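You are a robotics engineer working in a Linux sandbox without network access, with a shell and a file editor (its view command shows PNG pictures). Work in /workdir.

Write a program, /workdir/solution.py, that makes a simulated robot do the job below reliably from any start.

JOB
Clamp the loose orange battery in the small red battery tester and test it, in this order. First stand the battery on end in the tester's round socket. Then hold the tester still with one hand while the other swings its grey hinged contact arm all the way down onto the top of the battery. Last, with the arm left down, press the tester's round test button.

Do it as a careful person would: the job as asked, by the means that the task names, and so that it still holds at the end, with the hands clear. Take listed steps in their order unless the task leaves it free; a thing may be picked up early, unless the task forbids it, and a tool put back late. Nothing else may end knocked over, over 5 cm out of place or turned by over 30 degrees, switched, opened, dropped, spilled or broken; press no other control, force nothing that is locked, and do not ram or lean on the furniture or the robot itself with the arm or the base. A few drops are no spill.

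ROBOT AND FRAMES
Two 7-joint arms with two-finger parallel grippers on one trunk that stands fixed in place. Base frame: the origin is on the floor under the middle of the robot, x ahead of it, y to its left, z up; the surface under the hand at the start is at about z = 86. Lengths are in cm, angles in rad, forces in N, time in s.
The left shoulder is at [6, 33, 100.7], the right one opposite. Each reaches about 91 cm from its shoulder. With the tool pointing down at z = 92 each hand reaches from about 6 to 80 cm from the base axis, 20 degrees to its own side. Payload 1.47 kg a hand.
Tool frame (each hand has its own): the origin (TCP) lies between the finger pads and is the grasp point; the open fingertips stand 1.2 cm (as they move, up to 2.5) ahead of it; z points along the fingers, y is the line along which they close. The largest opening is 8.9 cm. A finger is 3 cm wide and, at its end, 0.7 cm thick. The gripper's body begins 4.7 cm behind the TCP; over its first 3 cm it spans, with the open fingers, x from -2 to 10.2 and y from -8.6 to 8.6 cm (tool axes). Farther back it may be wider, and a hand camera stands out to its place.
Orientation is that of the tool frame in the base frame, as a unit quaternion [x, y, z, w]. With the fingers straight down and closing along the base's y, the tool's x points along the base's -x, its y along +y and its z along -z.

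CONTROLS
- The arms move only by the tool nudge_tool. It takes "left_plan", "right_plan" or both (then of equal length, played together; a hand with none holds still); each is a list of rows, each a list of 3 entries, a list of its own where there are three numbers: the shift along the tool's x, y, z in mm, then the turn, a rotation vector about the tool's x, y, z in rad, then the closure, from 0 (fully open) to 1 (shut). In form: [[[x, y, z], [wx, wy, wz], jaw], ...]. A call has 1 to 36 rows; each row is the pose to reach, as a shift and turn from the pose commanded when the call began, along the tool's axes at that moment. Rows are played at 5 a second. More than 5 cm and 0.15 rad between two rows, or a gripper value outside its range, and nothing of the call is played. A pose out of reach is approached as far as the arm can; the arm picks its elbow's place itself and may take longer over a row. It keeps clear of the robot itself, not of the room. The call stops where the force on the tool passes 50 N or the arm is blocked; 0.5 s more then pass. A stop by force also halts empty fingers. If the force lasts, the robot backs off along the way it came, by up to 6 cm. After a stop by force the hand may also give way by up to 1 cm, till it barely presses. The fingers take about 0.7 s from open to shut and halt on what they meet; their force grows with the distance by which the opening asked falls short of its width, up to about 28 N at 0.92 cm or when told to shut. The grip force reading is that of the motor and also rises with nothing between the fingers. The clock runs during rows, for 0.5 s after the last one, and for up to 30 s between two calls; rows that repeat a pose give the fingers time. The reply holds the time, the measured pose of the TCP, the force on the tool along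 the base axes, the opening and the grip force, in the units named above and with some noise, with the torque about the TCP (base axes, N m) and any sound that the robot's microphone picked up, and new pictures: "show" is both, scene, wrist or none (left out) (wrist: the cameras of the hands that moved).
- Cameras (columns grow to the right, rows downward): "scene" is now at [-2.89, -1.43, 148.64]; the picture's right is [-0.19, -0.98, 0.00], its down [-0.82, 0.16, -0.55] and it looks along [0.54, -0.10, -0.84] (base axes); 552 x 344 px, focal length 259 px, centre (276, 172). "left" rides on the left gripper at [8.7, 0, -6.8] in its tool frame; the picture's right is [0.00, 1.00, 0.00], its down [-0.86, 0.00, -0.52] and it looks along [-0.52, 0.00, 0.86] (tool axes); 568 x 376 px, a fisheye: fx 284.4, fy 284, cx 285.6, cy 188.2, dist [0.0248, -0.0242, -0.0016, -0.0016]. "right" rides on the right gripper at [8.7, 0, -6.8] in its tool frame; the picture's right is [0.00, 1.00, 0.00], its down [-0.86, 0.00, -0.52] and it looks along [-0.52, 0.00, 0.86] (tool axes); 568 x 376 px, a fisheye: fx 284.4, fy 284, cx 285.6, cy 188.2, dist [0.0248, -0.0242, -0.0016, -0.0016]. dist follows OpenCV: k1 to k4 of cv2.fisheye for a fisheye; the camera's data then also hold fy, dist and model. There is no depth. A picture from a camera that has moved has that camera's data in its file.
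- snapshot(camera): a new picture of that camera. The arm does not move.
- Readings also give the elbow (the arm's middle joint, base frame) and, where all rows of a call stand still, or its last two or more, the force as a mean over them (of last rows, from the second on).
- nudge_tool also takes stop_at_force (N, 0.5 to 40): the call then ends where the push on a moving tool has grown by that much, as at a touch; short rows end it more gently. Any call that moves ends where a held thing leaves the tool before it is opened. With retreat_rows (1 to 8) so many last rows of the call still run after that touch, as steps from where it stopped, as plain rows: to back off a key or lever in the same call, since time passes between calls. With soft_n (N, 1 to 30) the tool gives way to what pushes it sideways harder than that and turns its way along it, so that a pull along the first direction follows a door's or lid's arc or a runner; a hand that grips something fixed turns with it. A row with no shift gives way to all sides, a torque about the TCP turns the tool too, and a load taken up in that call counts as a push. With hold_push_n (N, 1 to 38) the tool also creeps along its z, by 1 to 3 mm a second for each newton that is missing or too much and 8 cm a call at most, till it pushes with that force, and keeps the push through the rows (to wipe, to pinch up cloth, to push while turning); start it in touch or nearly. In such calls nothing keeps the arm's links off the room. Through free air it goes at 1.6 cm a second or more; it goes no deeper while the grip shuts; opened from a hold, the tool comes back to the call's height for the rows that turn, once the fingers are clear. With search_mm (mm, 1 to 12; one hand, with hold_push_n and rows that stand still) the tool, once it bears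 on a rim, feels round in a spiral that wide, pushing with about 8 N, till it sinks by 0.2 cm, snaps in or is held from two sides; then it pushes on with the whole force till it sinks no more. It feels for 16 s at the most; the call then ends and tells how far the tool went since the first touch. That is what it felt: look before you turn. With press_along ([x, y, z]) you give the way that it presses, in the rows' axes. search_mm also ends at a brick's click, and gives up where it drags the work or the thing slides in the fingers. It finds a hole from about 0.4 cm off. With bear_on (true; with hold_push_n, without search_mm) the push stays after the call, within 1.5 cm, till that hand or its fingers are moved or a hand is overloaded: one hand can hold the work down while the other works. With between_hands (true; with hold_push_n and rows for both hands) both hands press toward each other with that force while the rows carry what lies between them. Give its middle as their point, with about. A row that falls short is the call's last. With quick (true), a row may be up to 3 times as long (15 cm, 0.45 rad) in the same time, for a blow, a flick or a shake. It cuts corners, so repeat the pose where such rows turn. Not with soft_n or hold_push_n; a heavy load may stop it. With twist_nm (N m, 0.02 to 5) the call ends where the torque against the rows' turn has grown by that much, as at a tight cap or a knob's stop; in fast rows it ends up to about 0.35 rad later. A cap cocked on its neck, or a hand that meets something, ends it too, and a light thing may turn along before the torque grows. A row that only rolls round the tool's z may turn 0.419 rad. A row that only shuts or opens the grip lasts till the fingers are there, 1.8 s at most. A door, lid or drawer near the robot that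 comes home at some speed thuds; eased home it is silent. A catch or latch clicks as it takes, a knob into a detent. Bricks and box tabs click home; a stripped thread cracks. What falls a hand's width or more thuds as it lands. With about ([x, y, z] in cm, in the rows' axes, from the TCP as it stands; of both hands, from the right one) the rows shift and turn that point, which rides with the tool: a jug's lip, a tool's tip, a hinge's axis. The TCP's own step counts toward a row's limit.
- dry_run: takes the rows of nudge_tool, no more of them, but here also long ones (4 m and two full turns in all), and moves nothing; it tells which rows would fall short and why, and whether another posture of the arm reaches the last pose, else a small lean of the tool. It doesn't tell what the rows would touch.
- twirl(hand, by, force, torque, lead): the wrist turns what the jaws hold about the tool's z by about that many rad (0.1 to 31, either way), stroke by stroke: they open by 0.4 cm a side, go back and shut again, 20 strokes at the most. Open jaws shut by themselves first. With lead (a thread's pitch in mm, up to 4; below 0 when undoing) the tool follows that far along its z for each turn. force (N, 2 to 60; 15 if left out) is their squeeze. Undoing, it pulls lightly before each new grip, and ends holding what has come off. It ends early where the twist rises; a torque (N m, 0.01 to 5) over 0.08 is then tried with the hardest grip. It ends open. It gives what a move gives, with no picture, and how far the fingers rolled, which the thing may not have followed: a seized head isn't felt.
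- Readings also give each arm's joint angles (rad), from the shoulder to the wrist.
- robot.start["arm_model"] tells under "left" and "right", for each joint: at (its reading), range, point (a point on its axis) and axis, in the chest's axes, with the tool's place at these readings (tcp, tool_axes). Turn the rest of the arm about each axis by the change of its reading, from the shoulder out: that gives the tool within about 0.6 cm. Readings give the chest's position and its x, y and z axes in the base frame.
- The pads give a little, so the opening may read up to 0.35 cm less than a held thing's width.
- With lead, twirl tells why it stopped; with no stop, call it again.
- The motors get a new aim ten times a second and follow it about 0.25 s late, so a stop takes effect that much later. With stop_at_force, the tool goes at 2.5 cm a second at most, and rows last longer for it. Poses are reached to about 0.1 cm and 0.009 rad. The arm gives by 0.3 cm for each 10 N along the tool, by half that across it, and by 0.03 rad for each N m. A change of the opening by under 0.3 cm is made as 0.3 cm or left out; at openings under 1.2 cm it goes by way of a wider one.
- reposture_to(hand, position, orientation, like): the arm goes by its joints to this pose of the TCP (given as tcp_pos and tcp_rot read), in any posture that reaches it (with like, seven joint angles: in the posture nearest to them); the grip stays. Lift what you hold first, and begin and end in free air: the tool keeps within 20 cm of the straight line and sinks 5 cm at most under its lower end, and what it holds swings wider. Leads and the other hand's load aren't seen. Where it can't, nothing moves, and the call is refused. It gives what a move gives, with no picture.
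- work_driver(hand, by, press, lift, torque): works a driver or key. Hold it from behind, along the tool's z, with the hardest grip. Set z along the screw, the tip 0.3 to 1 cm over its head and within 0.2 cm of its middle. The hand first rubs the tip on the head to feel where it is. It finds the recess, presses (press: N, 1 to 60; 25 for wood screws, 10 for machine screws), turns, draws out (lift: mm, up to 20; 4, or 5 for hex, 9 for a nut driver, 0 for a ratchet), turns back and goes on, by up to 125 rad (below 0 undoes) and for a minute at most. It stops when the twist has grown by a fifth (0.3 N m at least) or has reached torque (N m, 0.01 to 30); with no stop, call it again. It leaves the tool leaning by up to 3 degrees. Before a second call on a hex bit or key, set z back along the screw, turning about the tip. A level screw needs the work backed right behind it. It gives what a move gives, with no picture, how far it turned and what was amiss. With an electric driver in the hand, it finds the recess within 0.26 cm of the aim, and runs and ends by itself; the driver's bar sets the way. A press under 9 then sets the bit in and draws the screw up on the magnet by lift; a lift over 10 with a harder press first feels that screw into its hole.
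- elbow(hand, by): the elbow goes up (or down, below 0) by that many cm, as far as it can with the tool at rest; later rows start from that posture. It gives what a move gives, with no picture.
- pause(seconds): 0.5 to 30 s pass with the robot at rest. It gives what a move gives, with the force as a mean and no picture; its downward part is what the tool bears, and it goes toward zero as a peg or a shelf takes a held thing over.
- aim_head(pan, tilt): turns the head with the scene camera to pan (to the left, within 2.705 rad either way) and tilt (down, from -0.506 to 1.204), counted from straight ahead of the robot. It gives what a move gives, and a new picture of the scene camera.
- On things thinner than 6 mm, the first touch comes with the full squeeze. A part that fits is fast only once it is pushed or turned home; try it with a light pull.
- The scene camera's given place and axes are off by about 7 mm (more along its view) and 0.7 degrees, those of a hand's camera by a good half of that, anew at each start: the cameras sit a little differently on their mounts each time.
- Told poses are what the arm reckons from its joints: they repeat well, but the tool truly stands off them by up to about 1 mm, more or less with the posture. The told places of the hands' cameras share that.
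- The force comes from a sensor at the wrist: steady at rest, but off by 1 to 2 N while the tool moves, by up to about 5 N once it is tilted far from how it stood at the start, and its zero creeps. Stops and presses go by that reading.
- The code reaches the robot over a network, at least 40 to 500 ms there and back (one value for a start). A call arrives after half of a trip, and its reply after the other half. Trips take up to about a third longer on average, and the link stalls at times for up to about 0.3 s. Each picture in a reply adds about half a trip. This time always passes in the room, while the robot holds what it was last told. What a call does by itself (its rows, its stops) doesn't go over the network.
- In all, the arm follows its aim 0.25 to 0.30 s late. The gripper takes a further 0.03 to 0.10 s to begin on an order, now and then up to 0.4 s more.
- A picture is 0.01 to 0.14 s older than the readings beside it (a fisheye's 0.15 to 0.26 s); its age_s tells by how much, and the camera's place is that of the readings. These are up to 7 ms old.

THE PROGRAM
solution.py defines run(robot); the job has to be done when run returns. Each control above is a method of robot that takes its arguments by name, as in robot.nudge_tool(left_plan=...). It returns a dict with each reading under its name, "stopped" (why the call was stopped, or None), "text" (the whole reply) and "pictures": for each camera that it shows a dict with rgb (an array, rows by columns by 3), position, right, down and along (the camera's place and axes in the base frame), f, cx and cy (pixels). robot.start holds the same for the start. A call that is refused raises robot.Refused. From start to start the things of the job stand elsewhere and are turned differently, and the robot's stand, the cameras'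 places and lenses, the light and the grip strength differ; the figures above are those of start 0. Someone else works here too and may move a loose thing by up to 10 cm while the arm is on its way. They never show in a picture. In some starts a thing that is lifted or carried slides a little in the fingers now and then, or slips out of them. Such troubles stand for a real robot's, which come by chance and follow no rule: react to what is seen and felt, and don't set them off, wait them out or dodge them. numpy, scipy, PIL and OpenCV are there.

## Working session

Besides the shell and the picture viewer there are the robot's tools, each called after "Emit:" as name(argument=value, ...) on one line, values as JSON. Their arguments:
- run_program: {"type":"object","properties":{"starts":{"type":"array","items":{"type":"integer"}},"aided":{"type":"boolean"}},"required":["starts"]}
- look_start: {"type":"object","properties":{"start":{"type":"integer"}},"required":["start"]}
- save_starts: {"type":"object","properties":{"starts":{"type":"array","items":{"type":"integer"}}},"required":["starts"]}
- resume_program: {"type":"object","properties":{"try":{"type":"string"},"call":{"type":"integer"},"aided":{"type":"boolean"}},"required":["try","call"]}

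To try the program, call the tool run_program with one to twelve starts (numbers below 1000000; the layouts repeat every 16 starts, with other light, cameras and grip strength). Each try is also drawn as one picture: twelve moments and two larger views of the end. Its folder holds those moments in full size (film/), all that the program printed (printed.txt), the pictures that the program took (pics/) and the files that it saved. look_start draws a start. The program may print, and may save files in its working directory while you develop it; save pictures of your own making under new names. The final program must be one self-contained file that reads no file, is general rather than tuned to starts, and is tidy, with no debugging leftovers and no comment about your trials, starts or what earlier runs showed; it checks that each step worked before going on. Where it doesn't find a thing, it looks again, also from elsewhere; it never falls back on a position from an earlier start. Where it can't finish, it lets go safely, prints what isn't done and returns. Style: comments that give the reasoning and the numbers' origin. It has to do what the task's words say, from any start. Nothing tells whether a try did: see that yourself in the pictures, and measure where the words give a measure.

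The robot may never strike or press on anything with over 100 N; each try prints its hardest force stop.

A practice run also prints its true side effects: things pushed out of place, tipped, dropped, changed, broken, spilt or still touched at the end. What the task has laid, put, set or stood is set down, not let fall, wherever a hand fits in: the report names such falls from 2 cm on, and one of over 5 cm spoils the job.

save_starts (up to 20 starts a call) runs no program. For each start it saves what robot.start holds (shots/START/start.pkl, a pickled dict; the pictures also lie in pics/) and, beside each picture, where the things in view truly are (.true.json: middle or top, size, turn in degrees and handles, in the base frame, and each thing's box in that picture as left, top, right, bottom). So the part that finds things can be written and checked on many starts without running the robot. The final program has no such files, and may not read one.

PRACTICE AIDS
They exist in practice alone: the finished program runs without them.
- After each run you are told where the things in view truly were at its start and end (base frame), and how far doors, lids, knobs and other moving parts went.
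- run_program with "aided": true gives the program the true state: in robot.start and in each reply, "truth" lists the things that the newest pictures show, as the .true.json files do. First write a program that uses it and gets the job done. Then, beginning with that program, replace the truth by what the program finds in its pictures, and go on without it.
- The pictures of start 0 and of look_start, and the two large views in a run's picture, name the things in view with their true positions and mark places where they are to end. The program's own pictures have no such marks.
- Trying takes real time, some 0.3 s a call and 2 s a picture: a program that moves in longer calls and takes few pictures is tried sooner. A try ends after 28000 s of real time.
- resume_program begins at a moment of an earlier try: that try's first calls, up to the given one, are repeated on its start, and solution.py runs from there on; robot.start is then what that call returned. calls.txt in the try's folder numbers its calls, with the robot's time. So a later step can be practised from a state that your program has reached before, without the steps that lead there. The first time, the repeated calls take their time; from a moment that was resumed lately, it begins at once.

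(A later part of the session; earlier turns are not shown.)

```bash
cd /workdir && ls runs/025_start2049 runs/025_start28; sed -n 1,520p solution.py
```

```text
runs/025_start2049:
calls.txt
film
film.png
pics
printed.txt
solution.py

runs/025_start28:
calls.txt
film
film.png
pics
printed.txt
solution.py
"""Clamp the orange battery in the red battery tester and test it.

The hand cameras find both things by fitting their outlines to the pictures. One hand pinches the
lying battery with a leaning grip, rights it and feels it into the socket while the other watches.
A fingertip presses it home. Then one hand grips the tester's housing while the other leads the
contact arm down, and last a fingertip presses the test button till it clicks.

Lengths are in cm and forces in N; angles are in degrees except for joints and the filter's state.
"""
import itertools
from collections import namedtuple

import cv2
import numpy as np
from scipy import ndimage
from scipy.spatial.transform import Rotation

SIDES = ("left", "right")
X, Y, Z = np.eye(3)

# The tester's shape, triangulated from close pictures of it. Its frame lies on the bench under the
# middle of its plate; x runs from the socket's end to the button's, and the dial faces -y.
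# Boxes are given by two opposite corners, discs by the middle of their face.
PLATE = np.array([[-4.97, -3.22, 0.1], [4.97, 3.22, 1.58]])
HOUSING = np.array([[-1.9, 1.27, 1.2], [4.97, 3.22, 8.49]])
EDGE_RADIUS = 0.33                                          # of those two red boxes
POST = np.array([[-4.6, 0.95, 1.6], [-2.4, 1.55, 7.2]])     # carries the hinge
CUP = np.array([[-4.5, -1.75, 1.6], [-2.5, 0.25, 3.8]])     # the socket's outside
DIAL, DIAL_RADIUS = np.array([1.5, 1.19, 5.19]), 2.5
BUTTON, BUTTON_RADIUS = np.array([2.0, -1.45, 1.92]), 1.1
SOCKET, SOCKET_BORE = np.array([-3.5, -0.77, 3.8]), 0.8     # its rim and inner radius
SOCKET_FLOOR = 1.9
HINGE = np.array([-3.5, 1.25, 7.2])
# The contact arm ("lever") lying level, from its hinge; its angle when open and on a battery.
LEVER = np.array([[-1.1, -4.8, -0.2], [1.1, 0.0, 0.2]])
LEVER_OPEN, LEVER_DOWN = 95.0, 4.0

# The battery ("cell") is an AA, 14 by 50 mm. Its orange sleeve spans these distances from its
# middle; a grey collar beyond marks the plus end, which goes up, under the contact arm's "+".
CELL_RADIUS, CELL_HALF = 0.71, 2.5
CELL_WIDTH = 2 * CELL_RADIUS
SLEEVE, SLEEVE_RADIUS = np.array([-2.42, 1.25]), 0.68
CELL_TOP = np.r_[SOCKET[:2], SOCKET_FLOOR + 2 * CELL_HALF + 0.05]   # its nub when it is home
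# Pinched this far from its middle, it has its lower half free for the socket, in which it stands
# by itself once it is half way in.
PINCH_SPOT = 1.35
SAFE_DEPTH = 1.0

# The gripper, from the robot's description: the shut fingertips reach 2.5 cm past the TCP, and
# their edge ends in two rounded corners, with their centres here (tool axes, either way along x).
FULL_OPENING = 8.9
TIP_CORNER, TIP_RADIUS, TIP_THICKNESS = np.array([1.25, 0, 2.15]), 0.35, 0.7
CAMERA_PLACE = np.array([8.7, 0, -6.8])


class Trouble(Exception):
    """A step didn't work; the message says what was seen or felt.

    The step is tried again, unless the trouble is final or names another one to go to.
    """

    def __init__(self, message, go_to=None, final=False):
        super().__init__(message)
        self.go_to, self.final = go_to, final


# ---------------------------------------------------------------- geometry (poses are 4 x 4)

def unit(v):
    v = np.asarray(v, float)
    return v / np.maximum(np.linalg.norm(v, axis=-1, keepdims=True), 1e-12)


def turn(axis, degrees):
    return Rotation.from_rotvec(np.radians(degrees) * axis).as_matrix()


def pose(place, axes=np.eye(3)):
    result = np.eye(4)
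    result[:3, :3], result[:3, 3] = axes, place
    return result


def shifted(frame, by):
    return pose(frame[:3, 3] + by, frame[:3, :3])


def apart(first, second):
    """How far two poses differ: the shift, plus what the turn moves a point 5 cm out."""
    angle = Rotation.from_matrix(first[:3, :3] @ second[:3, :3].T).magnitude()
    return np.linalg.norm(first[:3, 3] - second[:3, 3]) + 5 * angle


def out_of(frame, points):
    return np.asarray(points) @ frame[:3, :3].T + frame[:3, 3]


def into(frame, points):
    return (np.asarray(points) - frame[:3, 3]) @ frame[:3, :3]


def leaning(heading, lean, camera_low=True):
    """Tool axes with the wrist leaning toward a heading and the jaws closing level (degrees)."""
    down = np.diag([1.0, -1, -1] if camera_low else [-1.0, 1, -1])
    return turn(Z, heading) @ turn(Y, lean) @ down


def touching(axes, point, normal):
    """The pose at which the shut fingertips just touch a surface at this point."""
    inward = -normal @ axes
    # A tip edge that lies flat touches with its middle, a slanted one with its lower corner.
    slant = np.clip(inward * 8, -1, 1)
    tip = TIP_CORNER * [slant[0], 0, 1] + TIP_RADIUS * unit(inward * [1, 0, 1] + 0.05 * Z)
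    return pose(point - axes @ (tip + TIP_THICKNESS * slant[1] * Y), axes)


def heading_of(direction):
    return np.degrees(np.arctan2(direction[1], direction[0]))


# ---------------------------------------------------------------- choosing postures

# One way to do a step with one arm: its key poses, the joints at each, the balls that the arm
# fills on the way, and how awkward it is.
Way = namedtuple("Way", "side poses joints balls cost")

# Balls that wrap the hand (x, y, z in tool axes, radius): fingers, linkage, body, plug, camera.
HAND_BALLS = np.array([[0, 0, 0.5, 2.6], [0, 3.5, -5.5, 3.6], [0, -3.5, -5.5, 3.6],
                       [0, 0, -10.5, 5.5], [0, 0, -17, 5.5], [-4.6, 0, -10.3, 2.8],
                       [9.3, 0, -8.2, 2.6]])
# Radii along the arm: upper arm (2), elbow, forearm (4), wrist (2).
LINK_RADII = np.array([7, 7, 8, 6.5, 5.5, 5.5, 6, 6.5, 5.5])
BALL_RADII = np.r_[LINK_RADII, HAND_BALLS[:, 3]]
# Elbow up and a little outward, wrist bent a right angle: far from all limits.
EASY_JOINTS = np.array([0.9, -0.3, -0.4, 1.8, 0.0, 1.5, 0.0])
EASY_WEIGHTS = np.array([0.3, 0.3, 0.5, 0.3, 0.3, 0.3, 0.02])


class Chain:
    """An arm's kinematics from robot.start, for many postures at once."""

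    def __init__(self, start, side):
        model = start["arm_model"][side]
        chest = pose(start["chest position"], np.transpose(start["chest axes"]))
        self.side = side
        self.zero = np.array(model["at"])
        self.low, self.high = np.transpose(model["range"])
        self.points = out_of(chest, model["point"])
        self.axes = unit(np.array(model["axis"]) @ chest[:3, :3].T)
        self.tool = chest @ pose(model["tcp"], np.transpose(model["tool_axes"]))

    def forward(self, joints):
        """Tool poses, and a point on each joint's axis with its direction."""
        frame = np.tile(np.eye(4), (len(joints), 1, 1))
        step = frame.copy()
        points, axes = [], []
        for angles, point, axis in zip((joints - self.zero).T, self.points, self.axes):
            points.append(frame[:, :3, :3] @ point + frame[:, :3, 3])
            axes.append(frame[:, :3, :3] @ axis)
            step[:, :3, :3] = Rotation.from_rotvec(angles[:, None] * axis).as_matrix()
            step[:, :3, 3] = point - step[:, :3, :3] @ point
            frame = frame @ step
        return frame @ self.tool, np.stack(points, 1), np.stack(axes, 1)

    def cramp(self, joints):
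        """How far each joint is inside the last 0.5 rad of its range, signed."""
        return joints - np.clip(joints, self.low + 0.5, self.high - 0.5)

    def solve(self, goals, seeds, rounds):
        """Damped least squares; the spare freedom stays near the seed and off the limits."""
        joints, lever = seeds.copy(), 30.0      # 30 cm of shift weigh as much as 1 rad
        for left in range(rounds, -1, -1):
            tools, points, axes = self.forward(joints)
            twist = Rotation.from_matrix(goals[:, :3, :3] @ tools[:, :3, :3].swapaxes(1, 2))
            error = np.c_[(goals - tools)[:, :3, 3] / lever, twist.as_rotvec()]
            if not left:
                return joints, np.linalg.norm(error, axis=1) < 0.005
            rows = np.concatenate([np.cross(axes, tools[:, None, :3, 3] - points) / lever, axes], 2)
            drift = (0.2 * EASY_WEIGHTS * (seeds - joints) - 0.6 * self.cramp(joints)) * (left > 3)
            error -= np.einsum("nj,nji->ni", drift, rows)
            normal = rows.swapaxes(1, 2) @ rows + 0.003 * np.eye(6)
            step = drift + (rows @ np.linalg.solve(normal, error[..., None]))[..., 0]
            step /= np.maximum(1, np.abs(step).max(1, keepdims=True) / 0.4)
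            joints = np.clip(joints + step, self.low + 0.12, self.high - 0.12)

    def balls(self, joints):
        """Centres of the balls of BALL_RADII."""
        tools, points, axes = self.forward(joints)
        shoulder, upper, elbow, wrist = points[:, 1:5].swapaxes(0, 1)
        knee = wrist + axes[:, 4] * np.sum((elbow - wrist) * axes[:, 4], 1, keepdims=True)
        heel = points[:, 6] + axes[:, 6] * np.sum((wrist - points[:, 6]) * axes[:, 6], 1,
                                                  keepdims=True)
        links = [(shoulder + upper) / 2, upper, elbow]
        links += [knee + (wrist - knee) * share for share in (0.2, 0.4, 0.6, 0.8, 1)] + [heel]
        hand = HAND_BALLS[:, :3] @ tools[:, :3, :3].swapaxes(1, 2) + tools[:, None, :3, 3]
        return np.concatenate([np.stack(links, 1), hand], 1)

    def awkwardness(self, joints, balls, bench):
        """Postures cost for nearing a limit, the head's mast, the bench or its far sides."""
        links = balls[:, :len(LINK_RADII)]
        over_bench = links[..., 2] - LINK_RADII - bench
        off_mast = np.hypot(links[..., 0] + 4, links[..., 1]) - LINK_RADII
        # Nothing tells how tall the things beyond the work are, so links out there stay high.
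        beyond = np.minimum(np.abs(links[..., :2]).max(-1) + LINK_RADII - 68, 32 - over_bench)
        camera_height = balls[:, -1:, 2] - BALL_RADII[-1] - bench
        near = np.hstack([7 - over_bench, 10 - off_mast, beyond / 2, 10 - 2 * camera_height]).max(1)
        return ((joints - EASY_JOINTS) ** 2 @ EASY_WEIGHTS + 25 * (self.cramp(joints) ** 2).sum(1)
                + 0.15 * np.maximum(near, 0) ** 2)

    def ways(self, options, bench, shunned):
        """All ways through the options, the easiest first; ending near a shunned posture costs."""
        seeds = np.array([EASY_JOINTS + [-0.7 * swivel, 0, swivel, 0, 0, 0, roll]
                          for swivel in (-0.7, 0, 0.7) for roll in (-1.7, 1.7)])
        poses = np.repeat([keys for keys, _ in options], len(seeds), 0)
        cost = np.repeat([float(own) for _, own in options], len(seeds))
        joints = np.tile(seeds, (len(options), 1))
        track, filled = [], []
        for goals in poses.swapaxes(0, 1):
            joints, reached = self.solve(goals, joints, 8 if track else 30)
            track.append(joints)
            filled.append(self.balls(joints))
            cost += np.where(reached, self.awkwardness(joints, filled[-1], bench), np.inf) \
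                / poses.shape[1]
        for posture in shunned:
            cost += 3 * np.exp(-3 * ((joints - posture) ** 2).sum(1))
        track, filled = np.stack(track, 1), np.stack(filled, 1)
        return [Way(self.side, poses[i], track[i], filled[i], cost[i])
                for i in np.argsort(cost) if np.isfinite(cost[i])]


def clearance(balls, others):
    """Least gap between one arm's balls (key, ball, 3) and each of many (way, key, ball, 3)."""
    spans = np.linalg.norm(others[:, :, None, :, None] - balls[None, None, :, None, :], axis=-1)
    return (spans - BALL_RADII - BALL_RADII[:, None]).min((1, 2, 3, 4))


def best_pairs(firsts, seconds):
    """For each way of one arm the best way of the other at the same time: (cost, first, second)."""
    pairs = []
    if seconds:
        balls = np.array([way.balls for way in seconds])
        costs = np.array([way.cost for way in seconds])
        for first in firsts:
            gaps = clearance(first.balls, balls)
            total = first.cost + costs + 0.4 * np.maximum(5 - gaps, 0) ** 2
            best = np.argmin(total)
            if gaps[best] > 0.5:
                pairs.append((total[best], first, seconds[best]))
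    return pairs


def cheapest(pairs):
    return min(pairs, key=lambda pair: pair[0])[1:] if pairs else None


# ---------------------------------------------------------------- pictures

# Kinds of edge, each sought in its own layer. R - G parts the tester's paint, and the battery's
# sleeve, from wood, white and grey, and hardly sees shadows on wood; G parts white from red;
# G - B parts orange from red.
PAINT, WHITE, ORANGE, ORANGE_ON_RED = range(4)


def ramp(values, zero, one):
    return np.clip((values - zero) / (one - zero), 0, 1)


class View:
    """A hand camera's picture with its lens, its told pose and masks of the colours sought."""

    def __init__(self, camera, picture):
        self.camera = camera
        axes = np.c_[picture["right"], picture["down"], picture["along"]]
        self.told = pose(picture["position"], Rotation.from_matrix(axes).as_matrix())
        self.focal = np.array([picture["f"], picture["fy"]])
        self.centre = np.array([picture["cx"], picture["cy"]])
        self.fisheye = picture["dist"]
        rgb = cv2.GaussianBlur(np.asarray(picture["rgb"], np.float32), (0, 0), 0.6)
        red, green, blue = rgb.transpose(2, 0, 1)
        self.layers = (red - green, green, red - green, green - blue)
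        hue, vivid, value = cv2.cvtColor(rgb / 255, cv2.COLOR_RGB2HSV).transpose(2, 0, 1)
        hue = (hue + 180) % 360 - 180
        # Hues: the tester's red 10, the battery's orange 23, wood 37 degrees, all lower in
        # shade. Saturation: both paints 0.8, wood 0.5.
        self.lit = ramp(np.maximum(value, 1.6 * value * vivid), 0.17, 0.23)
        self.red = ramp(np.abs(hue), 21, 16) * ramp(vivid, 0.35, 0.5) * self.lit
        self.orange = (ramp(hue - 4 * value, 11, 15) * ramp(hue, 34, 29) * self.lit
                       * ramp(vivid + 0.25 * value, 0.77, 0.9)
                       * ramp(green / (red + 1) - 0.2 * value, 0.52, 0.44))
        self.pale = ramp(vivid, 0.38, 0.24) * ramp(value, 0.12, 0.2)

    def radius(self, angle):
        """How far from the centre, in focal lengths, a ray at this angle lands."""
        angle = np.minimum(angle, 1.4)
        return angle * np.polyval([*self.fisheye[::-1], 1], angle ** 2)

    def project(self, eye, points):
        local = into(eye, points)
        aside = np.maximum(np.linalg.norm(local[..., :2], axis=-1, keepdims=True), 1e-9)
        radius = self.radius(np.arctan2(aside, local[..., 2:]))
        return self.centre + self.focal * local[..., :2] * radius / aside

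    def rays(self, eye, pixels):
        flat = (pixels - self.centre) / self.focal
        table = np.linspace(0, 1.4, 300)
        angle = np.interp(np.linalg.norm(flat, axis=-1, keepdims=True), self.radius(table), table)
        return np.concatenate([unit(flat) * np.sin(angle), np.cos(angle)], -1) @ eye[:3, :3].T

    def at_height(self, eye, pixels, height):
        rays = self.rays(eye, pixels)
        return eye[:3, 3] + rays * (height - eye[2, 3]) / np.minimum(rays[..., 2:], -0.02)


def sample(layer, pixels):
    return ndimage.map_coordinates(layer, [pixels[..., 1], pixels[..., 0]], order=1)


def blobs(mask, least):
    """The pixels (column, row) of each patch of the mask, the largest first."""
    labels, _ = ndimage.label(mask)
    sizes = np.bincount(labels.ravel())[1:]
    return [np.argwhere(labels == i + 1)[:, ::-1].astype(float)
            for i in np.argsort(-sizes)[:12] if sizes[i] >= least]


def within_reach(place):
    return 15 < place[0] < 75 and abs(place[1]) < 60


# ---------------------------------------------------------------- what the things look like

def box_depth(origin, rays, box):
    """How far each ray goes before it enters the box; infinite if it misses."""
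    ends = (box[:, None] - origin) / np.where(np.abs(rays) < 1e-9, 1e-9, rays)
    enter, leave = ends.min(0).max(1), ends.max(0).min(1)
    return np.where((enter < leave) & (enter > 0), enter, np.inf)


def lever_frame(angle):
    return pose(HINGE, turn(X, -angle))


def tester_depths(origin, rays, lever):
    """Depths along rays, in the tester's frame, to its red parts, its grey ones and its socket."""
    inset = np.array([[0.08], [-0.08]])     # the rounded edges stand back from the boxes
    red = np.minimum(box_depth(origin, rays, PLATE + inset),
                     box_depth(origin, rays, HOUSING + inset))
    hinge = lever_frame(lever)
    grey = np.minimum(box_depth(origin, rays, POST),
                      box_depth(into(hinge, origin), rays @ hinge[:3, :3], LEVER))
    return red, grey, box_depth(origin, rays, CUP)


def red_silhouette(origin, rays, lever):
    """Which rays, in the tester's frame, end on its red paint."""
    red, grey, cup = tester_depths(origin, rays, lever)
    spots = origin + rays * np.minimum(red, 1e3)[:, None]
    return ((red < np.minimum(grey, cup))
            & (np.linalg.norm((spots - BUTTON) * [1, 1, 0.7], axis=1) > BUTTON_RADIUS + 0.1)
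            & ((np.linalg.norm(spots - DIAL, axis=1) > DIAL_RADIUS + 0.25)
               | (spots[:, 1] > HOUSING[0, 1] + 0.2)))


def match_tester(view, eye, frame, lever):
    """Slides the tester's paint, drawn at this pose, over the picture's red: (overlap, pose)."""
    middle = out_of(frame, 4 * Z)
    # Cells of 0.5 cm: 8 cm each way hold the drawing, 4 more are for sliding it.
    cell = 0.5 * view.focal[0] / np.linalg.norm(middle - eye[:3, 3])
    grid = view.project(eye, middle) + cell * np.mgrid[-24:25, -24:25].transpose(1, 2, 0)
    rays = view.rays(eye, grid[8:-8, 8:-8].reshape(-1, 2)) @ frame[:3, :3]
    drawn = red_silhouette(into(frame, eye[:3, 3]), rays, lever).reshape(33, 33)
    border = ndimage.binary_dilation(drawn, iterations=3) & ~drawn
    both, shown, spilt = (
        cv2.matchTemplate(np.float32(sample(layer, grid)), np.float32(shape), cv2.TM_CCORR)
        for layer, shape in ((view.red, drawn), (view.lit, drawn), (view.red, border)))
    # What black fingers hide doesn't count against a match, up to a third of it.
    overlap = both / (np.maximum(shown, 0.67 * drawn.sum()) + spilt + 1)
    i, j = np.unravel_index(np.argmax(overlap), overlap.shape)
    landed = view.at_height(eye, grid[16 + i, 16 + j], middle[2])
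    return overlap[i, j], shifted(frame, landed - middle)


def tester_guesses(view, eye, bench, lever):
    """Rough (overlap, x, y, yaw) of the tester round each solid red patch, the best first."""
    guesses = []
    for patch in blobs(ndimage.binary_opening(view.red > 0.5, iterations=3), 40)[:6]:
        middle = view.at_height(eye, patch.mean(0), bench + 3)
        if within_reach(middle):
            matches = [match_tester(view, eye, pose(middle - 3 * Z, turn(Z, yaw)), lever)
                       for yaw in range(0, 360, 10)]
            # Perspective changes with the place, so the best are drawn again where they landed.
            for _, frame in sorted(matches, key=lambda match: -match[0])[:6]:
                overlap, frame = match_tester(view, eye, frame, lever)
                if overlap > 0.5:
                    guesses.append((overlap, *frame[:2, 3], np.radians(heading_of(frame[:, 0]))))
    return sorted(guesses, reverse=True)


def circle(first, second, count, span=np.pi):
    angles = ((np.arange(count) + 0.5) / count * 2 - 1)[:, None] * span
    return np.cos(angles) * first + np.sin(angles) * second


def rounded_outline(origin, box):
    """Points and outward normals of a rounded box's outline as seen from the origin."""
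    core = box + [[EDGE_RADIUS], [-EDGE_RADIUS]]
    points, normals = [], []
    for along, side_a, side_b in itertools.product(range(3), (0, 1), (0, 1)):
        a, b = (along + 1) % 3, (along + 2) % 3
        line = np.zeros((int(np.ptp(core[:, along]) / 0.4) + 1, 3))
        line[:, along] = np.linspace(*core[:, along], len(line))
        line[:, a], line[:, b] = core[side_a, a], core[side_b, b]
        normal = unit(np.cross(np.eye(3)[along], origin - line[0]))
        normal *= np.sign(normal[a]) * (2 * side_a - 1)
        if normal[b] * (2 * side_b - 1) > 0:
            points.append(line + EDGE_RADIUS * normal)
            normals.append(np.tile(normal, (len(line), 1)))
    return np.concatenate(points), np.concatenate(normals)


def tester_edges(origin, lever):
    """Its visible edges: points, the directions in which their layers fall, and those layers."""
    parts = []
    for box in (PLATE, HOUSING):
        points, normals = rounded_outline(origin, box)
        beside = tester_depths(origin, unit(points + 0.25 * normals - origin), lever)
        within = tester_depths(origin, unit(points - 0.2 * normals - origin), lever)
        clear = (np.isinf(beside[0]) & np.isinf(beside[2])
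                 & (np.minimum(*within[1:]) > np.linalg.norm(points - origin, axis=1)))
        parts.append((points[clear], normals[clear], np.full(clear.sum(), PAINT)))
    # White discs on red, and the socket's dark bore within its bright rim.
    for middle, radius, face, sign in ((BUTTON, BUTTON_RADIUS, Z, 1), (DIAL, DIAL_RADIUS, -Y, 1),
                                       (SOCKET, SOCKET_BORE, Z, -1)):
        spokes = circle(X, np.cross(face, X), 24)
        points = middle + radius * spokes
        nearest = np.min(tester_depths(origin, unit(points - origin), lever), axis=0)
        clear = ((nearest > np.linalg.norm(points - origin, axis=1) - 0.05)
                 & (unit(origin - middle) @ face > 0.4))
        parts.append((points[clear], sign * spokes[clear], np.full(clear.sum(), WHITE)))
    return [np.concatenate(column) for column in zip(*parts)]


def cell_edges(origin):
    """The outline of the orange sleeve in the battery's frame: points and outward normals."""
    facing = unit(origin * [0, 1, 1])
    aside = np.cross(X, facing)
    length = np.linspace(SLEEVE[0] + 0.15, SLEEVE[1] - 0.15, 20)[:, None] * X
    arc = SLEEVE_RADIUS * circle(facing, aside, 10, 1.0)
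    points = [length + SLEEVE_RADIUS * aside, length - SLEEVE_RADIUS * aside,
              arc + SLEEVE[0] * X, arc + SLEEVE[1] * X]
    return np.concatenate(points), np.repeat([aside, -aside, -X, X], [20, 20, 10, 10], axis=0)


def cell_scores(view, eye, middles, axes):
    """How well each pose explains the picture, up to 1: orange on the sleeve, none round it."""
    facing = eye[:3, 3] - middles
    aside = unit(np.cross(axes, facing))
    facing = np.cross(aside, axes)

    def mean(layer, along, across):
        along, across = (grid.reshape(-1, 1, 1) for grid in np.meshgrid(along, across))
        bulge = np.sqrt(np.maximum(CELL_RADIUS ** 2 - across ** 2, 0))
        spots = middles + along * axes + across * aside + bulge * facing
        return sample(layer, view.project(eye, spots)).mean(0)

    length, width = np.linspace(SLEEVE[0] + 0.2, SLEEVE[1] - 0.2, 7), (-0.45, 0, 0.45)
    return (0.85 * mean(view.orange, length, width)
            + 0.15 * mean(view.pale, SLEEVE[1] + np.array([0.35, 0.75]), width)
            - 0.7 * mean(view.orange, length, (-1.05, 1.05))
            - 0.3 * mean(view.orange, SLEEVE + [-0.4, 0.4], width))


# ---------------------------------------------------------------- where the things are

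# The state: the tester (x, y, z of the bench, yaw); the battery's middle, heading and rise, from
# the bench or in the tool that holds it; for each side the camera's error on its mount (shift,
# turn) and the shift by which the tool truly stands off its told place.
TESTER, CELL = np.arange(0, 4), np.arange(4, 9)
MOUNT = {"left": np.arange(9, 15), "right": np.arange(15, 21)}
SAG = {"left": np.arange(21, 24), "right": np.arange(24, 27)}
SAG_SPREAD = 0.05
# Neighbouring edge points share their errors, so each counts as this coarse (pixels).
EDGE_SPREAD = 1.2

Fit = namedtuple("Fit", "share count state rows misses")


def tester_frame(state):
    return pose(state[TESTER[:3]], turn(Z, np.degrees(state[TESTER[3]])))


def find_edges(view, pixels, normals, layers, reach):
    """Offsets along the normals to the steepest falls nearby, their weights, and which show."""
    steps = np.arange(-reach - 1.5, reach + 1.6, 0.5)
    spots = pixels[:, None] + steps[:, None] * normals[:, None]
    profile = np.choose(layers[:, None], [sample(layer, spots) for layer in view.layers])
    fall, steps = profile[:, :-4] - profile[:, 4:], steps[2:-2]
    peaks = (fall[:, 1:-1] >= fall[:, :-2]) & (fall[:, 1:-1] > fall[:, 2:])
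    best = 1 + np.argmax(fall[:, 1:-1] * peaks * np.exp(-0.5 * (steps[1:-1] / reach) ** 2), 1)
    before, top, after = (fall[np.arange(len(fall)), best + k] for k in (-1, 0, 1))
    offsets = steps[best] + 0.25 * np.clip(
        (after - before) / np.maximum(2 * top - before - after, 1e-6), -1, 1)
    # Black fingers and the picture's border hide edges, and across the paint they make false ones.
    shows = sample(view.lit, pixels - 1.5 * normals) > 0.5
    for beyond in (2.5, offsets[:, None] + 2.5):
        shows &= (layers != PAINT) | (sample(view.lit, pixels + beyond * normals) > 0.5)
    return offsets, ramp(top, 5, 16) * (top >= np.maximum(before, after)) * shows, shows


class Scene:
    """A Kalman filter over the things' poses and the cameras' errors, fed with model edges."""

    def __init__(self):
        self.state = np.zeros(27)
        # The search begins in the middle of the reach, at the bench's stated height.
        self.state[TESTER[:3]] = 45, 0, 86
        # The mounts' spreads (0.4 cm, 0.4 degrees) and the sag's are the robot's stated ones.
        mount = [0.4] * 3 + [0.008] * 3
        self.spread = np.diag(np.square([50, 50, 0.7, 5] + [1] * 5 + 2 * mount + [SAG_SPREAD] * 6))
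        self.lever = LEVER_OPEN
```

```bash
cd /workdir && sed -n 520,1000p solution.py
```

```text
        self.lever = LEVER_OPEN
        self.holder = None
        self.state[CELL[:2]] = self.state[TESTER[:2]]
        self.release_cell()

    @property
    def bench(self):
        return self.state[TESTER[2]]

    @property
    def yaw(self):
        return np.degrees(self.state[TESTER[3]])

    @property
    def tester(self):
        return tester_frame(self.state)

    @property
    def cell(self):
        return self.cell_frame(self.state)

    def anchor(self, state):
        if self.holder is None:
            return pose(state[TESTER[2]] * Z)
        return shifted(self.holder.tool, state[SAG[self.holder.side]])

    def cell_frame(self, state):
        """The battery's pose; its x points to the plus end."""
        heading, rise = np.degrees(state[CELL[3:]])
        return self.anchor(state) @ pose(state[CELL[:3]], turn(Z, heading) @ turn(Y, -rise))

    def eye(self, view, state=None):
        """Where the view's camera truly is."""
        state = self.state if state is None else state
        mount = state[MOUNT[view.camera]]
        error = pose(mount[:3], Rotation.from_rotvec(mount[3:]).as_matrix())
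        return shifted(view.told @ error, state[SAG[view.camera]])

    def loosened(self, entries, spreads):
        spread = self.spread.copy()
        spread[entries, :] = spread[:, entries] = 0
        spread[entries, entries] = np.square(spreads)
        return spread

    def assume(self, entries, values, spreads):
        self.state[entries] = values
        self.spread = self.loosened(entries, spreads)

    def hold_cell(self, arm):
        """The jaws have shut on the battery's sides or ends, which centres and squares it."""
        held = np.linalg.inv(arm.tool) @ self.cell
        endwise = round(held[1, 0])
        rise = 0 if endwise else np.arctan2(held[2, 0], held[0, 0])
        self.holder = arm
        self.assume(CELL, [held[0, 3], 0, held[2, 3], endwise * np.pi / 2, rise],
                    [0.15, 0.03, 0.15, 0.015, 0.02])

    def release_cell(self):
        """The battery is out of the hand; if it is needed again, it lies somewhere near."""
        place = self.cell[:2, 3]
        self.holder = None
        self.assume(CELL, [*place, CELL_RADIUS, 0, 0], [50, 50, 0.02, 3, 0.003])

    def posture_changed(self, side, by):
        """The sag belongs to a posture: it is forgotten as the joints move on (rad)."""
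        keep = np.ones(len(self.state))
        keep[SAG[side]] = np.exp(-0.01 - by / 2)
        self.state *= keep
        self.spread = self.spread * np.outer(keep, keep) + np.diag(1 - keep ** 2) * SAG_SPREAD ** 2

    def fit(self, view, frame_of, edges_of, state, prior, spread):
        """Pulls a thing's edges onto the picture's, searching ever more narrowly."""
        firmness = np.linalg.inv(spread)

        def drawn(at, points):
            return view.project(self.eye(view, at), out_of(frame_of(at), points))

        for reach in (7, 5, 3, 2, 2):
            points, normals, layers = edges_of(frame_of(state), self.eye(view, state)[:3, 3])
            pixels = drawn(state, points)
            normals = unit(drawn(state, points + 0.02 * normals) - pixels)
            offsets, weights, shows = find_edges(view, pixels, normals, layers, reach)
            rows = np.array([((drawn(state + nudge, points) - pixels) * normals).sum(1) * 1e4
                             for nudge in 1e-4 * np.eye(len(state))]).T
            misses = offsets
            for width in (reach, reach / 2, reach / 3, reach / 4):
                trust = weights / (1 + (misses / width) ** 2) / EDGE_SPREAD ** 2
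                step = np.linalg.solve((rows.T * trust) @ rows + firmness,
                                       (rows.T * trust) @ offsets + firmness @ (prior - state))
                misses = offsets - rows @ step
            state = state + step
        count = np.sum((np.abs(misses) < 1.2) & (weights > 0.2))
        root = np.sqrt(trust)
        return Fit(count / max(shows.sum(), 1), count, state, rows * root[:, None], misses * root)

    def absorb(self, fit, loose_prior, loose_spread):
        """Takes a fit in, and tells whether the thing has moved (beyond 4 sigma) since the last."""
        def update(prior, spread):
            firmness = np.linalg.inv(spread)
            misses = fit.misses + fit.rows @ (fit.state - prior)
            spread = np.linalg.inv(fit.rows.T @ fit.rows + firmness)
            step = spread @ fit.rows.T @ misses
            strain = np.sum((misses - fit.rows @ step) ** 2) + step @ firmness @ step
            return strain, prior + step, (spread + spread.T) / 2

        kept, fresh = update(self.state, self.spread), update(loose_prior, loose_spread)
        moved = kept[0] > fresh[0] + 16
        _, self.state, self.spread = fresh if moved else kept
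        return moved

    def guessed(self, free, values):
        """The state with other values for two places and an angle, the angle kept in its turn."""
        state = self.state.copy()
        state[free] = values
        state[free[2]] -= 2 * np.pi * np.round((values[2] - self.state[free[2]]) / (2 * np.pi))
        return state

    def see_tester(self, view):
        """Whether the view shows the tester; if so its pose is brought up to date."""
        free = TESTER[[0, 1, 3]]
        loose = self.loosened(free, [3, 3, 0.5])

        def edges_of(frame, eye):
            return tester_edges(into(frame, eye), self.lever)

        def starts():
            yield self.state
            for guess in tester_guesses(view, self.eye(view), self.bench, self.lever)[:5]:
                yield self.guessed(free, guess[1:])

        # At the right pose three quarters of the edges or more are met, at wrong ones under half.
        best = None
        for start in starts():
            fit = self.fit(view, tester_frame, edges_of, start, start, loose)
            if fit.count >= 45 and fit.share > (best.share if best else 0.62):
                best = fit
                if fit.share > 0.75:
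                    break
        if best:
            self.absorb(best, best.state, loose)
        return best is not None

    def sleeve_edges(self, frame, eye):
        """The sleeve's edges that no holding finger hides, each with its layer."""
        points, normals = cell_edges(into(frame, eye))
        if self.holder:
            tool, sights = self.holder.tool, out_of(frame, points) - eye
            origin = into(tool, eye)
            # The upper half lies dark between the pads; from the side the nearer finger hides more.
            clear = points[:, 0] < 0.3
            if abs(origin[1]) > 3:
                finger = np.array([[-1.75, CELL_RADIUS, -3], [1.75, CELL_RADIUS + 1, 2.65]])
                finger[:, 1] *= np.sign(origin[1])
                clear &= np.isinf(box_depth(origin, unit(sights) @ tool[:3, :3], finger))
            points, normals = points[clear], normals[clear]
        rays = unit(out_of(frame, points + 0.2 * normals) - eye) @ self.tester[:3, :3]
        on_red = red_silhouette(into(self.tester, eye), rays, self.lever)
        return points, normals, np.where(on_red, ORANGE_ON_RED, ORANGE)

    def scores(self, view, free, guesses):
        """The battery's scores with these entries of the state set to each guess."""
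        cells = np.tile(self.state[CELL], (len(guesses), 1))
        cells[:, free - CELL[0]] = guesses
        heading, rise = cells[:, 3:].T
        axes = np.c_[np.cos(rise) * np.cos(heading), np.cos(rise) * np.sin(heading), np.sin(rise)]
        anchor = self.anchor(self.state)
        return cell_scores(view, self.eye(view), out_of(anchor, cells[:, :3]),
                           axes @ anchor[:3, :3].T)

    def see_lying_cell(self, view):
        """Whether the view shows the battery on the bench; tries all headings at all orange."""
        eye, free, guesses = self.eye(view), CELL[[0, 1, 3]], [self.state[CELL[[0, 1, 3]]]]
        headings = np.radians(np.arange(0, 360, 10))
        ahead = np.c_[np.cos(headings), np.sin(headings)]
        for patch in blobs(ndimage.binary_opening(view.orange > 0.5, np.ones((2, 2))), 12):
            middle = view.at_height(eye, patch.mean(0), self.bench + CELL_RADIUS)
            # Beyond 48 cm it is under 8 pixels wide, and small coloured things look like it.
            if within_reach(middle) and np.linalg.norm(middle - eye[:3, 3]) < 48:
                for along, across in itertools.product((-0.5, 0, 0.5), (-0.2, 0, 0.2)):
                    places = (middle[:2] + (along - SLEEVE.mean()) * ahead
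                              + across * ahead[:, ::-1] * [-1, 1])
                    guesses.extend(np.c_[places, headings])
        scores = self.scores(view, free, guesses)
        start = self.guessed(free, guesses[np.argmax(scores)])
        # The fringes of red things on wood score under half. Where the battery is expected,
        # less will do, since sheen, shade or a finger may take much of its colour.
        if scores.max() < (0.3 if apart(self.cell_frame(start), self.cell) < 1 else 0.5):
            return False
        loose = self.loosened(free, [1, 1, 0.3])
        fit = self.fit(view, self.cell_frame, self.sleeve_edges, start, start, loose)
        if fit.count < 35:
            return False
        self.absorb(fit, fit.state, loose)
        return True

    def see_held_cell(self, view):
        """Whether the view shows the battery between the pads, where it may have slid or turned."""
        free = CELL[[0, 2, 4]]
        starts, loose = [self.state], self.spread
        # The holder's own camera looks along the pads' plane, so it only checks and refines.
        if view.camera != self.holder.side:
            # A millimetre and two degrees of creep are always possible; more is searched for.
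            self.spread[free, free] += np.square([0.1, 0.1, 0.03])
            loose = self.loosened(free, [0.5, 0.5, 0.12])
            slides = np.mgrid[-1.6:1.61:0.2, -1.6:1.61:0.2, -0.6:0.61:0.1].reshape(3, -1).T
            guesses = self.state[free] + slides
            scores = self.scores(view, free, guesses) - slides ** 2 @ [0.02, 0.02, 0.2]
            starts.append(self.guessed(free, guesses[np.argmax(scores)]))
        fit = max((self.fit(view, self.cell_frame, self.sleeve_edges, start, self.state, loose)
                   for start in starts), key=lambda fit: fit.share * fit.count)
        if fit.count < 12 or fit.share < 0.55:
            return False
        self.absorb(fit, self.state, loose)
        return True

    def cell_in_socket(self, view):
        """Whether the sleeve's orange shows just over the socket's rim."""
        eye = self.eye(view)
        facing = unit(into(self.tester, eye[:3, 3]) * [1, 1, 0] - SOCKET * [1, 1, 0])
        spots = (SOCKET + SLEEVE_RADIUS * circle(facing, np.cross(Z, facing), 5, 0.8)
                 + np.linspace(0.4, 1.5, 4)[:, None, None] * Z)
        return sample(view.orange, view.project(eye, out_of(self.tester, spots))).mean() > 0.4

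    def lever_is_down(self, view):
        """Whether the contact arm hides the red plate and orange sleeve that lie under it."""
        face = np.mgrid[-0.6:0.61:0.3, -4.3:-2.4:0.3, 0.2:0.3].reshape(3, -1).T
        pixels = view.project(self.eye(view), out_of(self.tester @ lever_frame(LEVER_DOWN), face))
        return sample(view.lit - np.maximum(view.red, view.orange), pixels).mean() > 0.7


# ---------------------------------------------------------------- moving

class Arm:
    """One arm: goals in the base frame, played as rows from where the tool reads."""

    def __init__(self, robot, side, readings):
        self.robot, self.side, self.readings = robot, side, readings
        self.chain = Chain(robot.start, side)
        self.opening = FULL_OPENING
        self.shunned = []       # postures in which something went wrong

    def read(self, name):
        return np.array(self.readings[f"{self.side}_{name}"], float)

    @property
    def tool(self):
        return pose(self.read("tcp_pos"), Rotation.from_quat(self.read("tcp_rot")).as_matrix())

    @property
    def balls(self):
        return self.chain.balls(self.read("joint angles")[None])

    def play(self, steps, **options):
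        """Plays rows of (shift in cm, turn) and tells why they were stopped, if they were."""
        jaw = float(np.clip(1 - self.opening / FULL_OPENING, 0, 1))
        rows = [[(10 * step[:3]).tolist(), step[3:].tolist(), jaw] for step in steps]
        reply = self.robot.nudge_tool(**{f"{self.side}_plan": rows}, **options)
        self.readings.update(reply)
        return reply["stopped"]

    def follow(self, *goals, speed=15.0, **options):
        """Straight lines through the goals at this speed (cm/s), faster if 36 rows need it."""
        back = np.linalg.inv(self.tool)
        ends = np.array([np.r_[local[:3, 3], Rotation.from_matrix(local[:3, :3]).as_rotvec()]
                         for local in [np.eye(4)] + [back @ goal for goal in goals]])
        legs = np.diff(ends, axis=0)
        counts = np.maximum(np.linalg.norm(legs[:, :3], axis=1) / (speed / 5),
                            np.linalg.norm(legs[:, 3:], axis=1) / 0.12) + 1e-6
        counts = np.ceil(counts * min(1, (36 - len(goals)) / counts.sum())).astype(int)
        return self.play([begin + leg * (row + 1) / count
                          for begin, leg, count in zip(ends, legs, counts)
                          for row in range(count)], **options)

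    def move(self, *goals, **options):
        """Like follow, for ways that should be free."""
        self.follow(*goals, **options)
        if apart(self.tool, goals[-1]) > 0.6:
            raise Trouble(f"the {self.side} hand was held up on its way")

    def creep(self, goal):
        """Moves close by things; 5 N is well over the 2 N by which a moving sensor is off."""
        self.move(goal, speed=2.5, stop_at_force=5)

    def feel_down(self, goal, beyond, force=3):
        """Sinks slowly to a pose and this far past it: the height over it of a touch, or None."""
        if self.follow(shifted(goal, -beyond * Z), speed=0.7, stop_at_force=force):
            return self.tool[2, 3] - goal[2, 3]
        return None

    def bear_down(self, force, seconds):
        """Pushes straight down with this force (N), following whatever gives way."""
        self.play(np.zeros((5 * seconds, 6)), hold_push_n=force,
                  press_along=(-Z @ self.tool[:3, :3]).tolist())

    def grip(self, opening):
        """Drives the jaws to an opening and gives the one that they reach."""
        self.opening = opening
        self.play(np.zeros((3, 6)))
        return float(self.read("finger_gap"))

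    def swing_to(self, goal, joints):
        """By the joints to a pose in free air; False where the robot finds no way."""
        try:
            reply = self.robot.reposture_to(
                hand=self.side, position=goal[:3, 3].tolist(), like=joints.tolist(),
                orientation=Rotation.from_matrix(goal[:3, :3]).as_quat().tolist())
        except self.robot.Refused:
            return False
        self.readings.update(reply)
        if reply["stopped"] and apart(self.tool, goal) > 1:
            raise Trouble(f"the {self.side} arm's swing ended early: {reply['stopped']}")
        return True


# ---------------------------------------------------------------- poses for each step
# Each *_options function lists (key poses, cost); the first key pose is always in free air.

def raised(tool, bench):
    """The pose above this one from which the arm may swing about.

    The raised contact arm is 12 cm tall, the battery hangs 5 under the TCP, a swing may sink 5.
    """
    return shifted(tool, max(bench + 23 - tool[2, 3], 0) * Z)


def backed(tool, by):
    return shifted(tool, -by * tool[:3, 2])


def box_points(box):
    ticks = [np.linspace(low, high, int((high - low) / 0.8) + 2) for low, high in box.T]
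    return np.stack(np.meshgrid(*ticks), -1).reshape(-1, 3)


def room_beside_tester(scene, tool, opening):
    """The least gap between the hand and the tester as the hand comes straight down to a pose."""
    jaw = opening / 2
    # One half of the hand (it is the same either way along y), as boxes in tool axes.
    boxes = np.array([[[-1.6, jaw, -1.5], [1.6, jaw + 0.7, 2.5]],       # pad
                      [[-0.9, jaw, -2.0], [0.9, jaw + 1.4, 1.8]],       # its backing
                      [[-1.5, jaw, -5.0], [1.5, jaw + 2.0, -1.3]],      # knuckle
                      [[-0.9, jaw, -9.0], [0.9, jaw + 5.0, -2.8]],      # linkage
                      [[-3.5, 0, -25.0], [3.5, 5.4, -4.7]],             # body
                      [[-6.0, 0, -12.5], [-3.0, 2.0, -8.3]],            # plug
                      [[3.0, 0, -13.0], [11.2, 1.5, -6.3]]])            # camera
    points = np.concatenate([box_points(box) for box in (PLATE, HOUSING, POST, CUP)]
                            + [out_of(lever_frame(scene.lever), box_points(LEVER))])
    points = out_of(scene.tester, points)
    local = into(tool, np.concatenate([points - lift * Z for lift in (0, 2, 5)]))[:, None]
    local[..., 1] = np.abs(local[..., 1])
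    return np.linalg.norm(local - np.clip(local, boxes[:, 0], boxes[:, 1]), axis=-1).min()


def about(middle, half_range, step):
    """Headings round a preferred one, with costs that reach 2 at the ends."""
    return [(middle + off, 2 * (off / half_range) ** 2)
            for off in range(-half_range, half_range + 1, step)]


def view_options(target, bench, headings, elevations, distances):
    """Poses that aim a hand's camera at the target, 12 degrees off centre, clear of the fingers.

    The three lists hold (value, cost) pairs; the heading is that from the target to the camera.
    """
    options = []
    for choice in itertools.product(headings, elevations, distances):
        (heading, elevation, distance), costs = zip(*choice)
        axes = leaning(heading, 59 + 12 - elevation)    # upright, the camera looks 59 degrees down
        eye = target + distance * turn(Z, heading) @ turn(Y, -elevation) @ X
        tool = pose(eye - axes @ CAMERA_PLACE, axes)
        options.append(([raised(tool, bench), tool], sum(costs)))
    return options


def bench_options(scene, tool, width, cost):
    """This grip on something that wide, if the tester leaves room to open 0.4 cm a side."""
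    room = room_beside_tester(scene, tool, width + 0.8)
    return [([raised(tool, scene.bench), tool], cost + 4 * max(1 - room, 0))] if room > 0.25 else []


def pinch_options(scene, cell, lean, along=PINCH_SPOT, camera_low=False, cost=0.0):
    """The grip across a battery that lies at this pose.

    The hand leans toward the plus end, so it stands the battery up by leaning the rest of
    90 degrees the other way. The pads' lower corners come down to the bench at `along`.
    """
    axes = leaning(heading_of(cell[:, 0]), lean, camera_low)
    tool = touching(axes, out_of(cell, along * X) - CELL_RADIUS * Z, Z)
    return bench_options(scene, tool, CELL_WIDTH, cost)


def hoist_options(scene):
    """Steep grips on the lying battery, which take it whichever way it points.

    Close by the tester only a grip on its two ends has room, with the edge of the pads.
    """
    cell, options = scene.cell, []
    for lean, along, low in itertools.product((0, -20, 20, -40, 40), (0, -1.4, 1.4), (True, False)):
        options += pinch_options(scene, cell, lean, along, low, abs(lean) / 15 + abs(along))
    for side, lean, low in itertools.product((90, -90), (0, 8), (True, False)):
        away = heading_of(cell[:, 0]) + side
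        tool = touching(leaning(away, lean, low), cell[:3, 3] - CELL_RADIUS * Z, Z)
        tip = out_of(tool, TIP_CORNER[2] * Z)
        tool = shifted(tool, (cell[:3, 3] - tip) * [1, 1, 0] + 0.8 * turn(Z, away) @ X)
        options += bench_options(scene, tool, 2 * CELL_HALF, 3 + lean / 4)
    return options


def resting_places(scene, near):
    """Poses for the battery on the bench, the nearest to a place first.

    With its plus end toward the robot, the leaning grip is easy to reach.
    """
    return [pose(np.r_[near[:2], scene.bench + CELL_RADIUS] + offset, turn(Z, heading))
            for offset in (0 * X, *5 * circle(X, Y, 6), *10 * circle(X, Y, 6))
            for heading in (180, 215, 145)]


def lay_options(scene, tool, cell):
    """Poses that lay the battery, held by this tool, down at that pose, either side up."""
    goals = [cell @ pose(0, turn(X, roll)) @ np.linalg.inv(scene.cell) @ tool for roll in (0, 180)]
    return [([raised(goal, scene.bench), goal], 0) for goal in goals
            if goal[2, 2] < 0 and room_beside_tester(scene, goal, 2 * CELL_HALF + 1) > 1]


def over_socket(scene, tool, height, cell=None):
    """The pose that stands the battery, held by this tool, upright and this high over the rim."""
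    cell = scene.cell if cell is None else cell
    axis = np.cross(cell[:3, 0], Z)
    righting = turn(unit(axis), np.degrees(np.arctan2(np.linalg.norm(axis), cell[2, 0])))
    from_foot = tool[:3, 3] - out_of(cell, -CELL_HALF * X)
    return pose(out_of(scene.tester, SOCKET + height * Z) + righting @ from_foot,
                righting @ tool[:3, :3])


def socket_options(scene, tool, cell):
    """The hand over the socket; it leans out to the front, since the post stands right behind."""
    upright = over_socket(scene, tool, -SAFE_DEPTH, cell)
    rim = pose(out_of(scene.tester, SOCKET))
    options = []
    for heading, cost in about(scene.yaw - 95, 40, 10):
        swing = turn(Z, heading - heading_of(-upright[:3, 2]))
        goal = rim @ pose(0, swing) @ np.linalg.inv(rim) @ upright
        if room_beside_tester(scene, goal, CELL_WIDTH + 1) > 0:
            options.append(([raised(goal, scene.bench), goal], 2 * cost))
    return options


def poke_options(scene, spot):
    """The shut fingertips on a spot of the tester.

    Best is their edge along the housing, with the hand rolled 28 degrees to the front to clear it.
    The camera is then at the socket's end, where the fingers hide neither battery nor contact arm.
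    Where that is out of reach, the hand stands straighter with its narrow side to the housing.
    """
    options = []
    for heading, roll, lean in itertools.product((-20, -10, 0, 10, 20, 45, 70, 90), (28, 14, 0),
                                                 (0, -15, 15)):
        axes = turn(Z, scene.yaw + heading) @ turn(X, roll) @ leaning(0, lean, camera_low=False)
        tool = touching(axes, out_of(scene.tester, spot), Z)
        room = room_beside_tester(scene, shifted(tool, Z), 0)
        if room > 0.25:
            cost = abs(heading) / 30 + (28 - roll) / 20 + abs(lean) / 6 + 10 * max(0.5 - room, 0)
            options.append(([raised(backed(tool, 9), scene.bench), tool], cost))
    return options


def hold_options(scene):
    """Grips on the meter housing's upper corner, at the end away from the contact arm."""
    corner = np.array([HOUSING[1, 0] - 1.6, HOUSING[:, 1].mean(), HOUSING[1, 2] - 1.2])
    options = []
    for lean, low in itertools.product((-12, -6, 0, 10, 20, 30, 40, 50, 60), (True, False)):
        axes = leaning(0, lean, low)
        tool = scene.tester @ pose(corner - axes @ Z, axes)
        # Up high the arm reaches less far, so it may also come in from the robot's side.
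        for shift, cost in ((0 * X, 0), (-8 * X, 1)):
            options.append(([raised(shifted(backed(tool, 5), shift), scene.bench), tool],
                            cost + ((lean - 35) / 25) ** 2))
    return options
```

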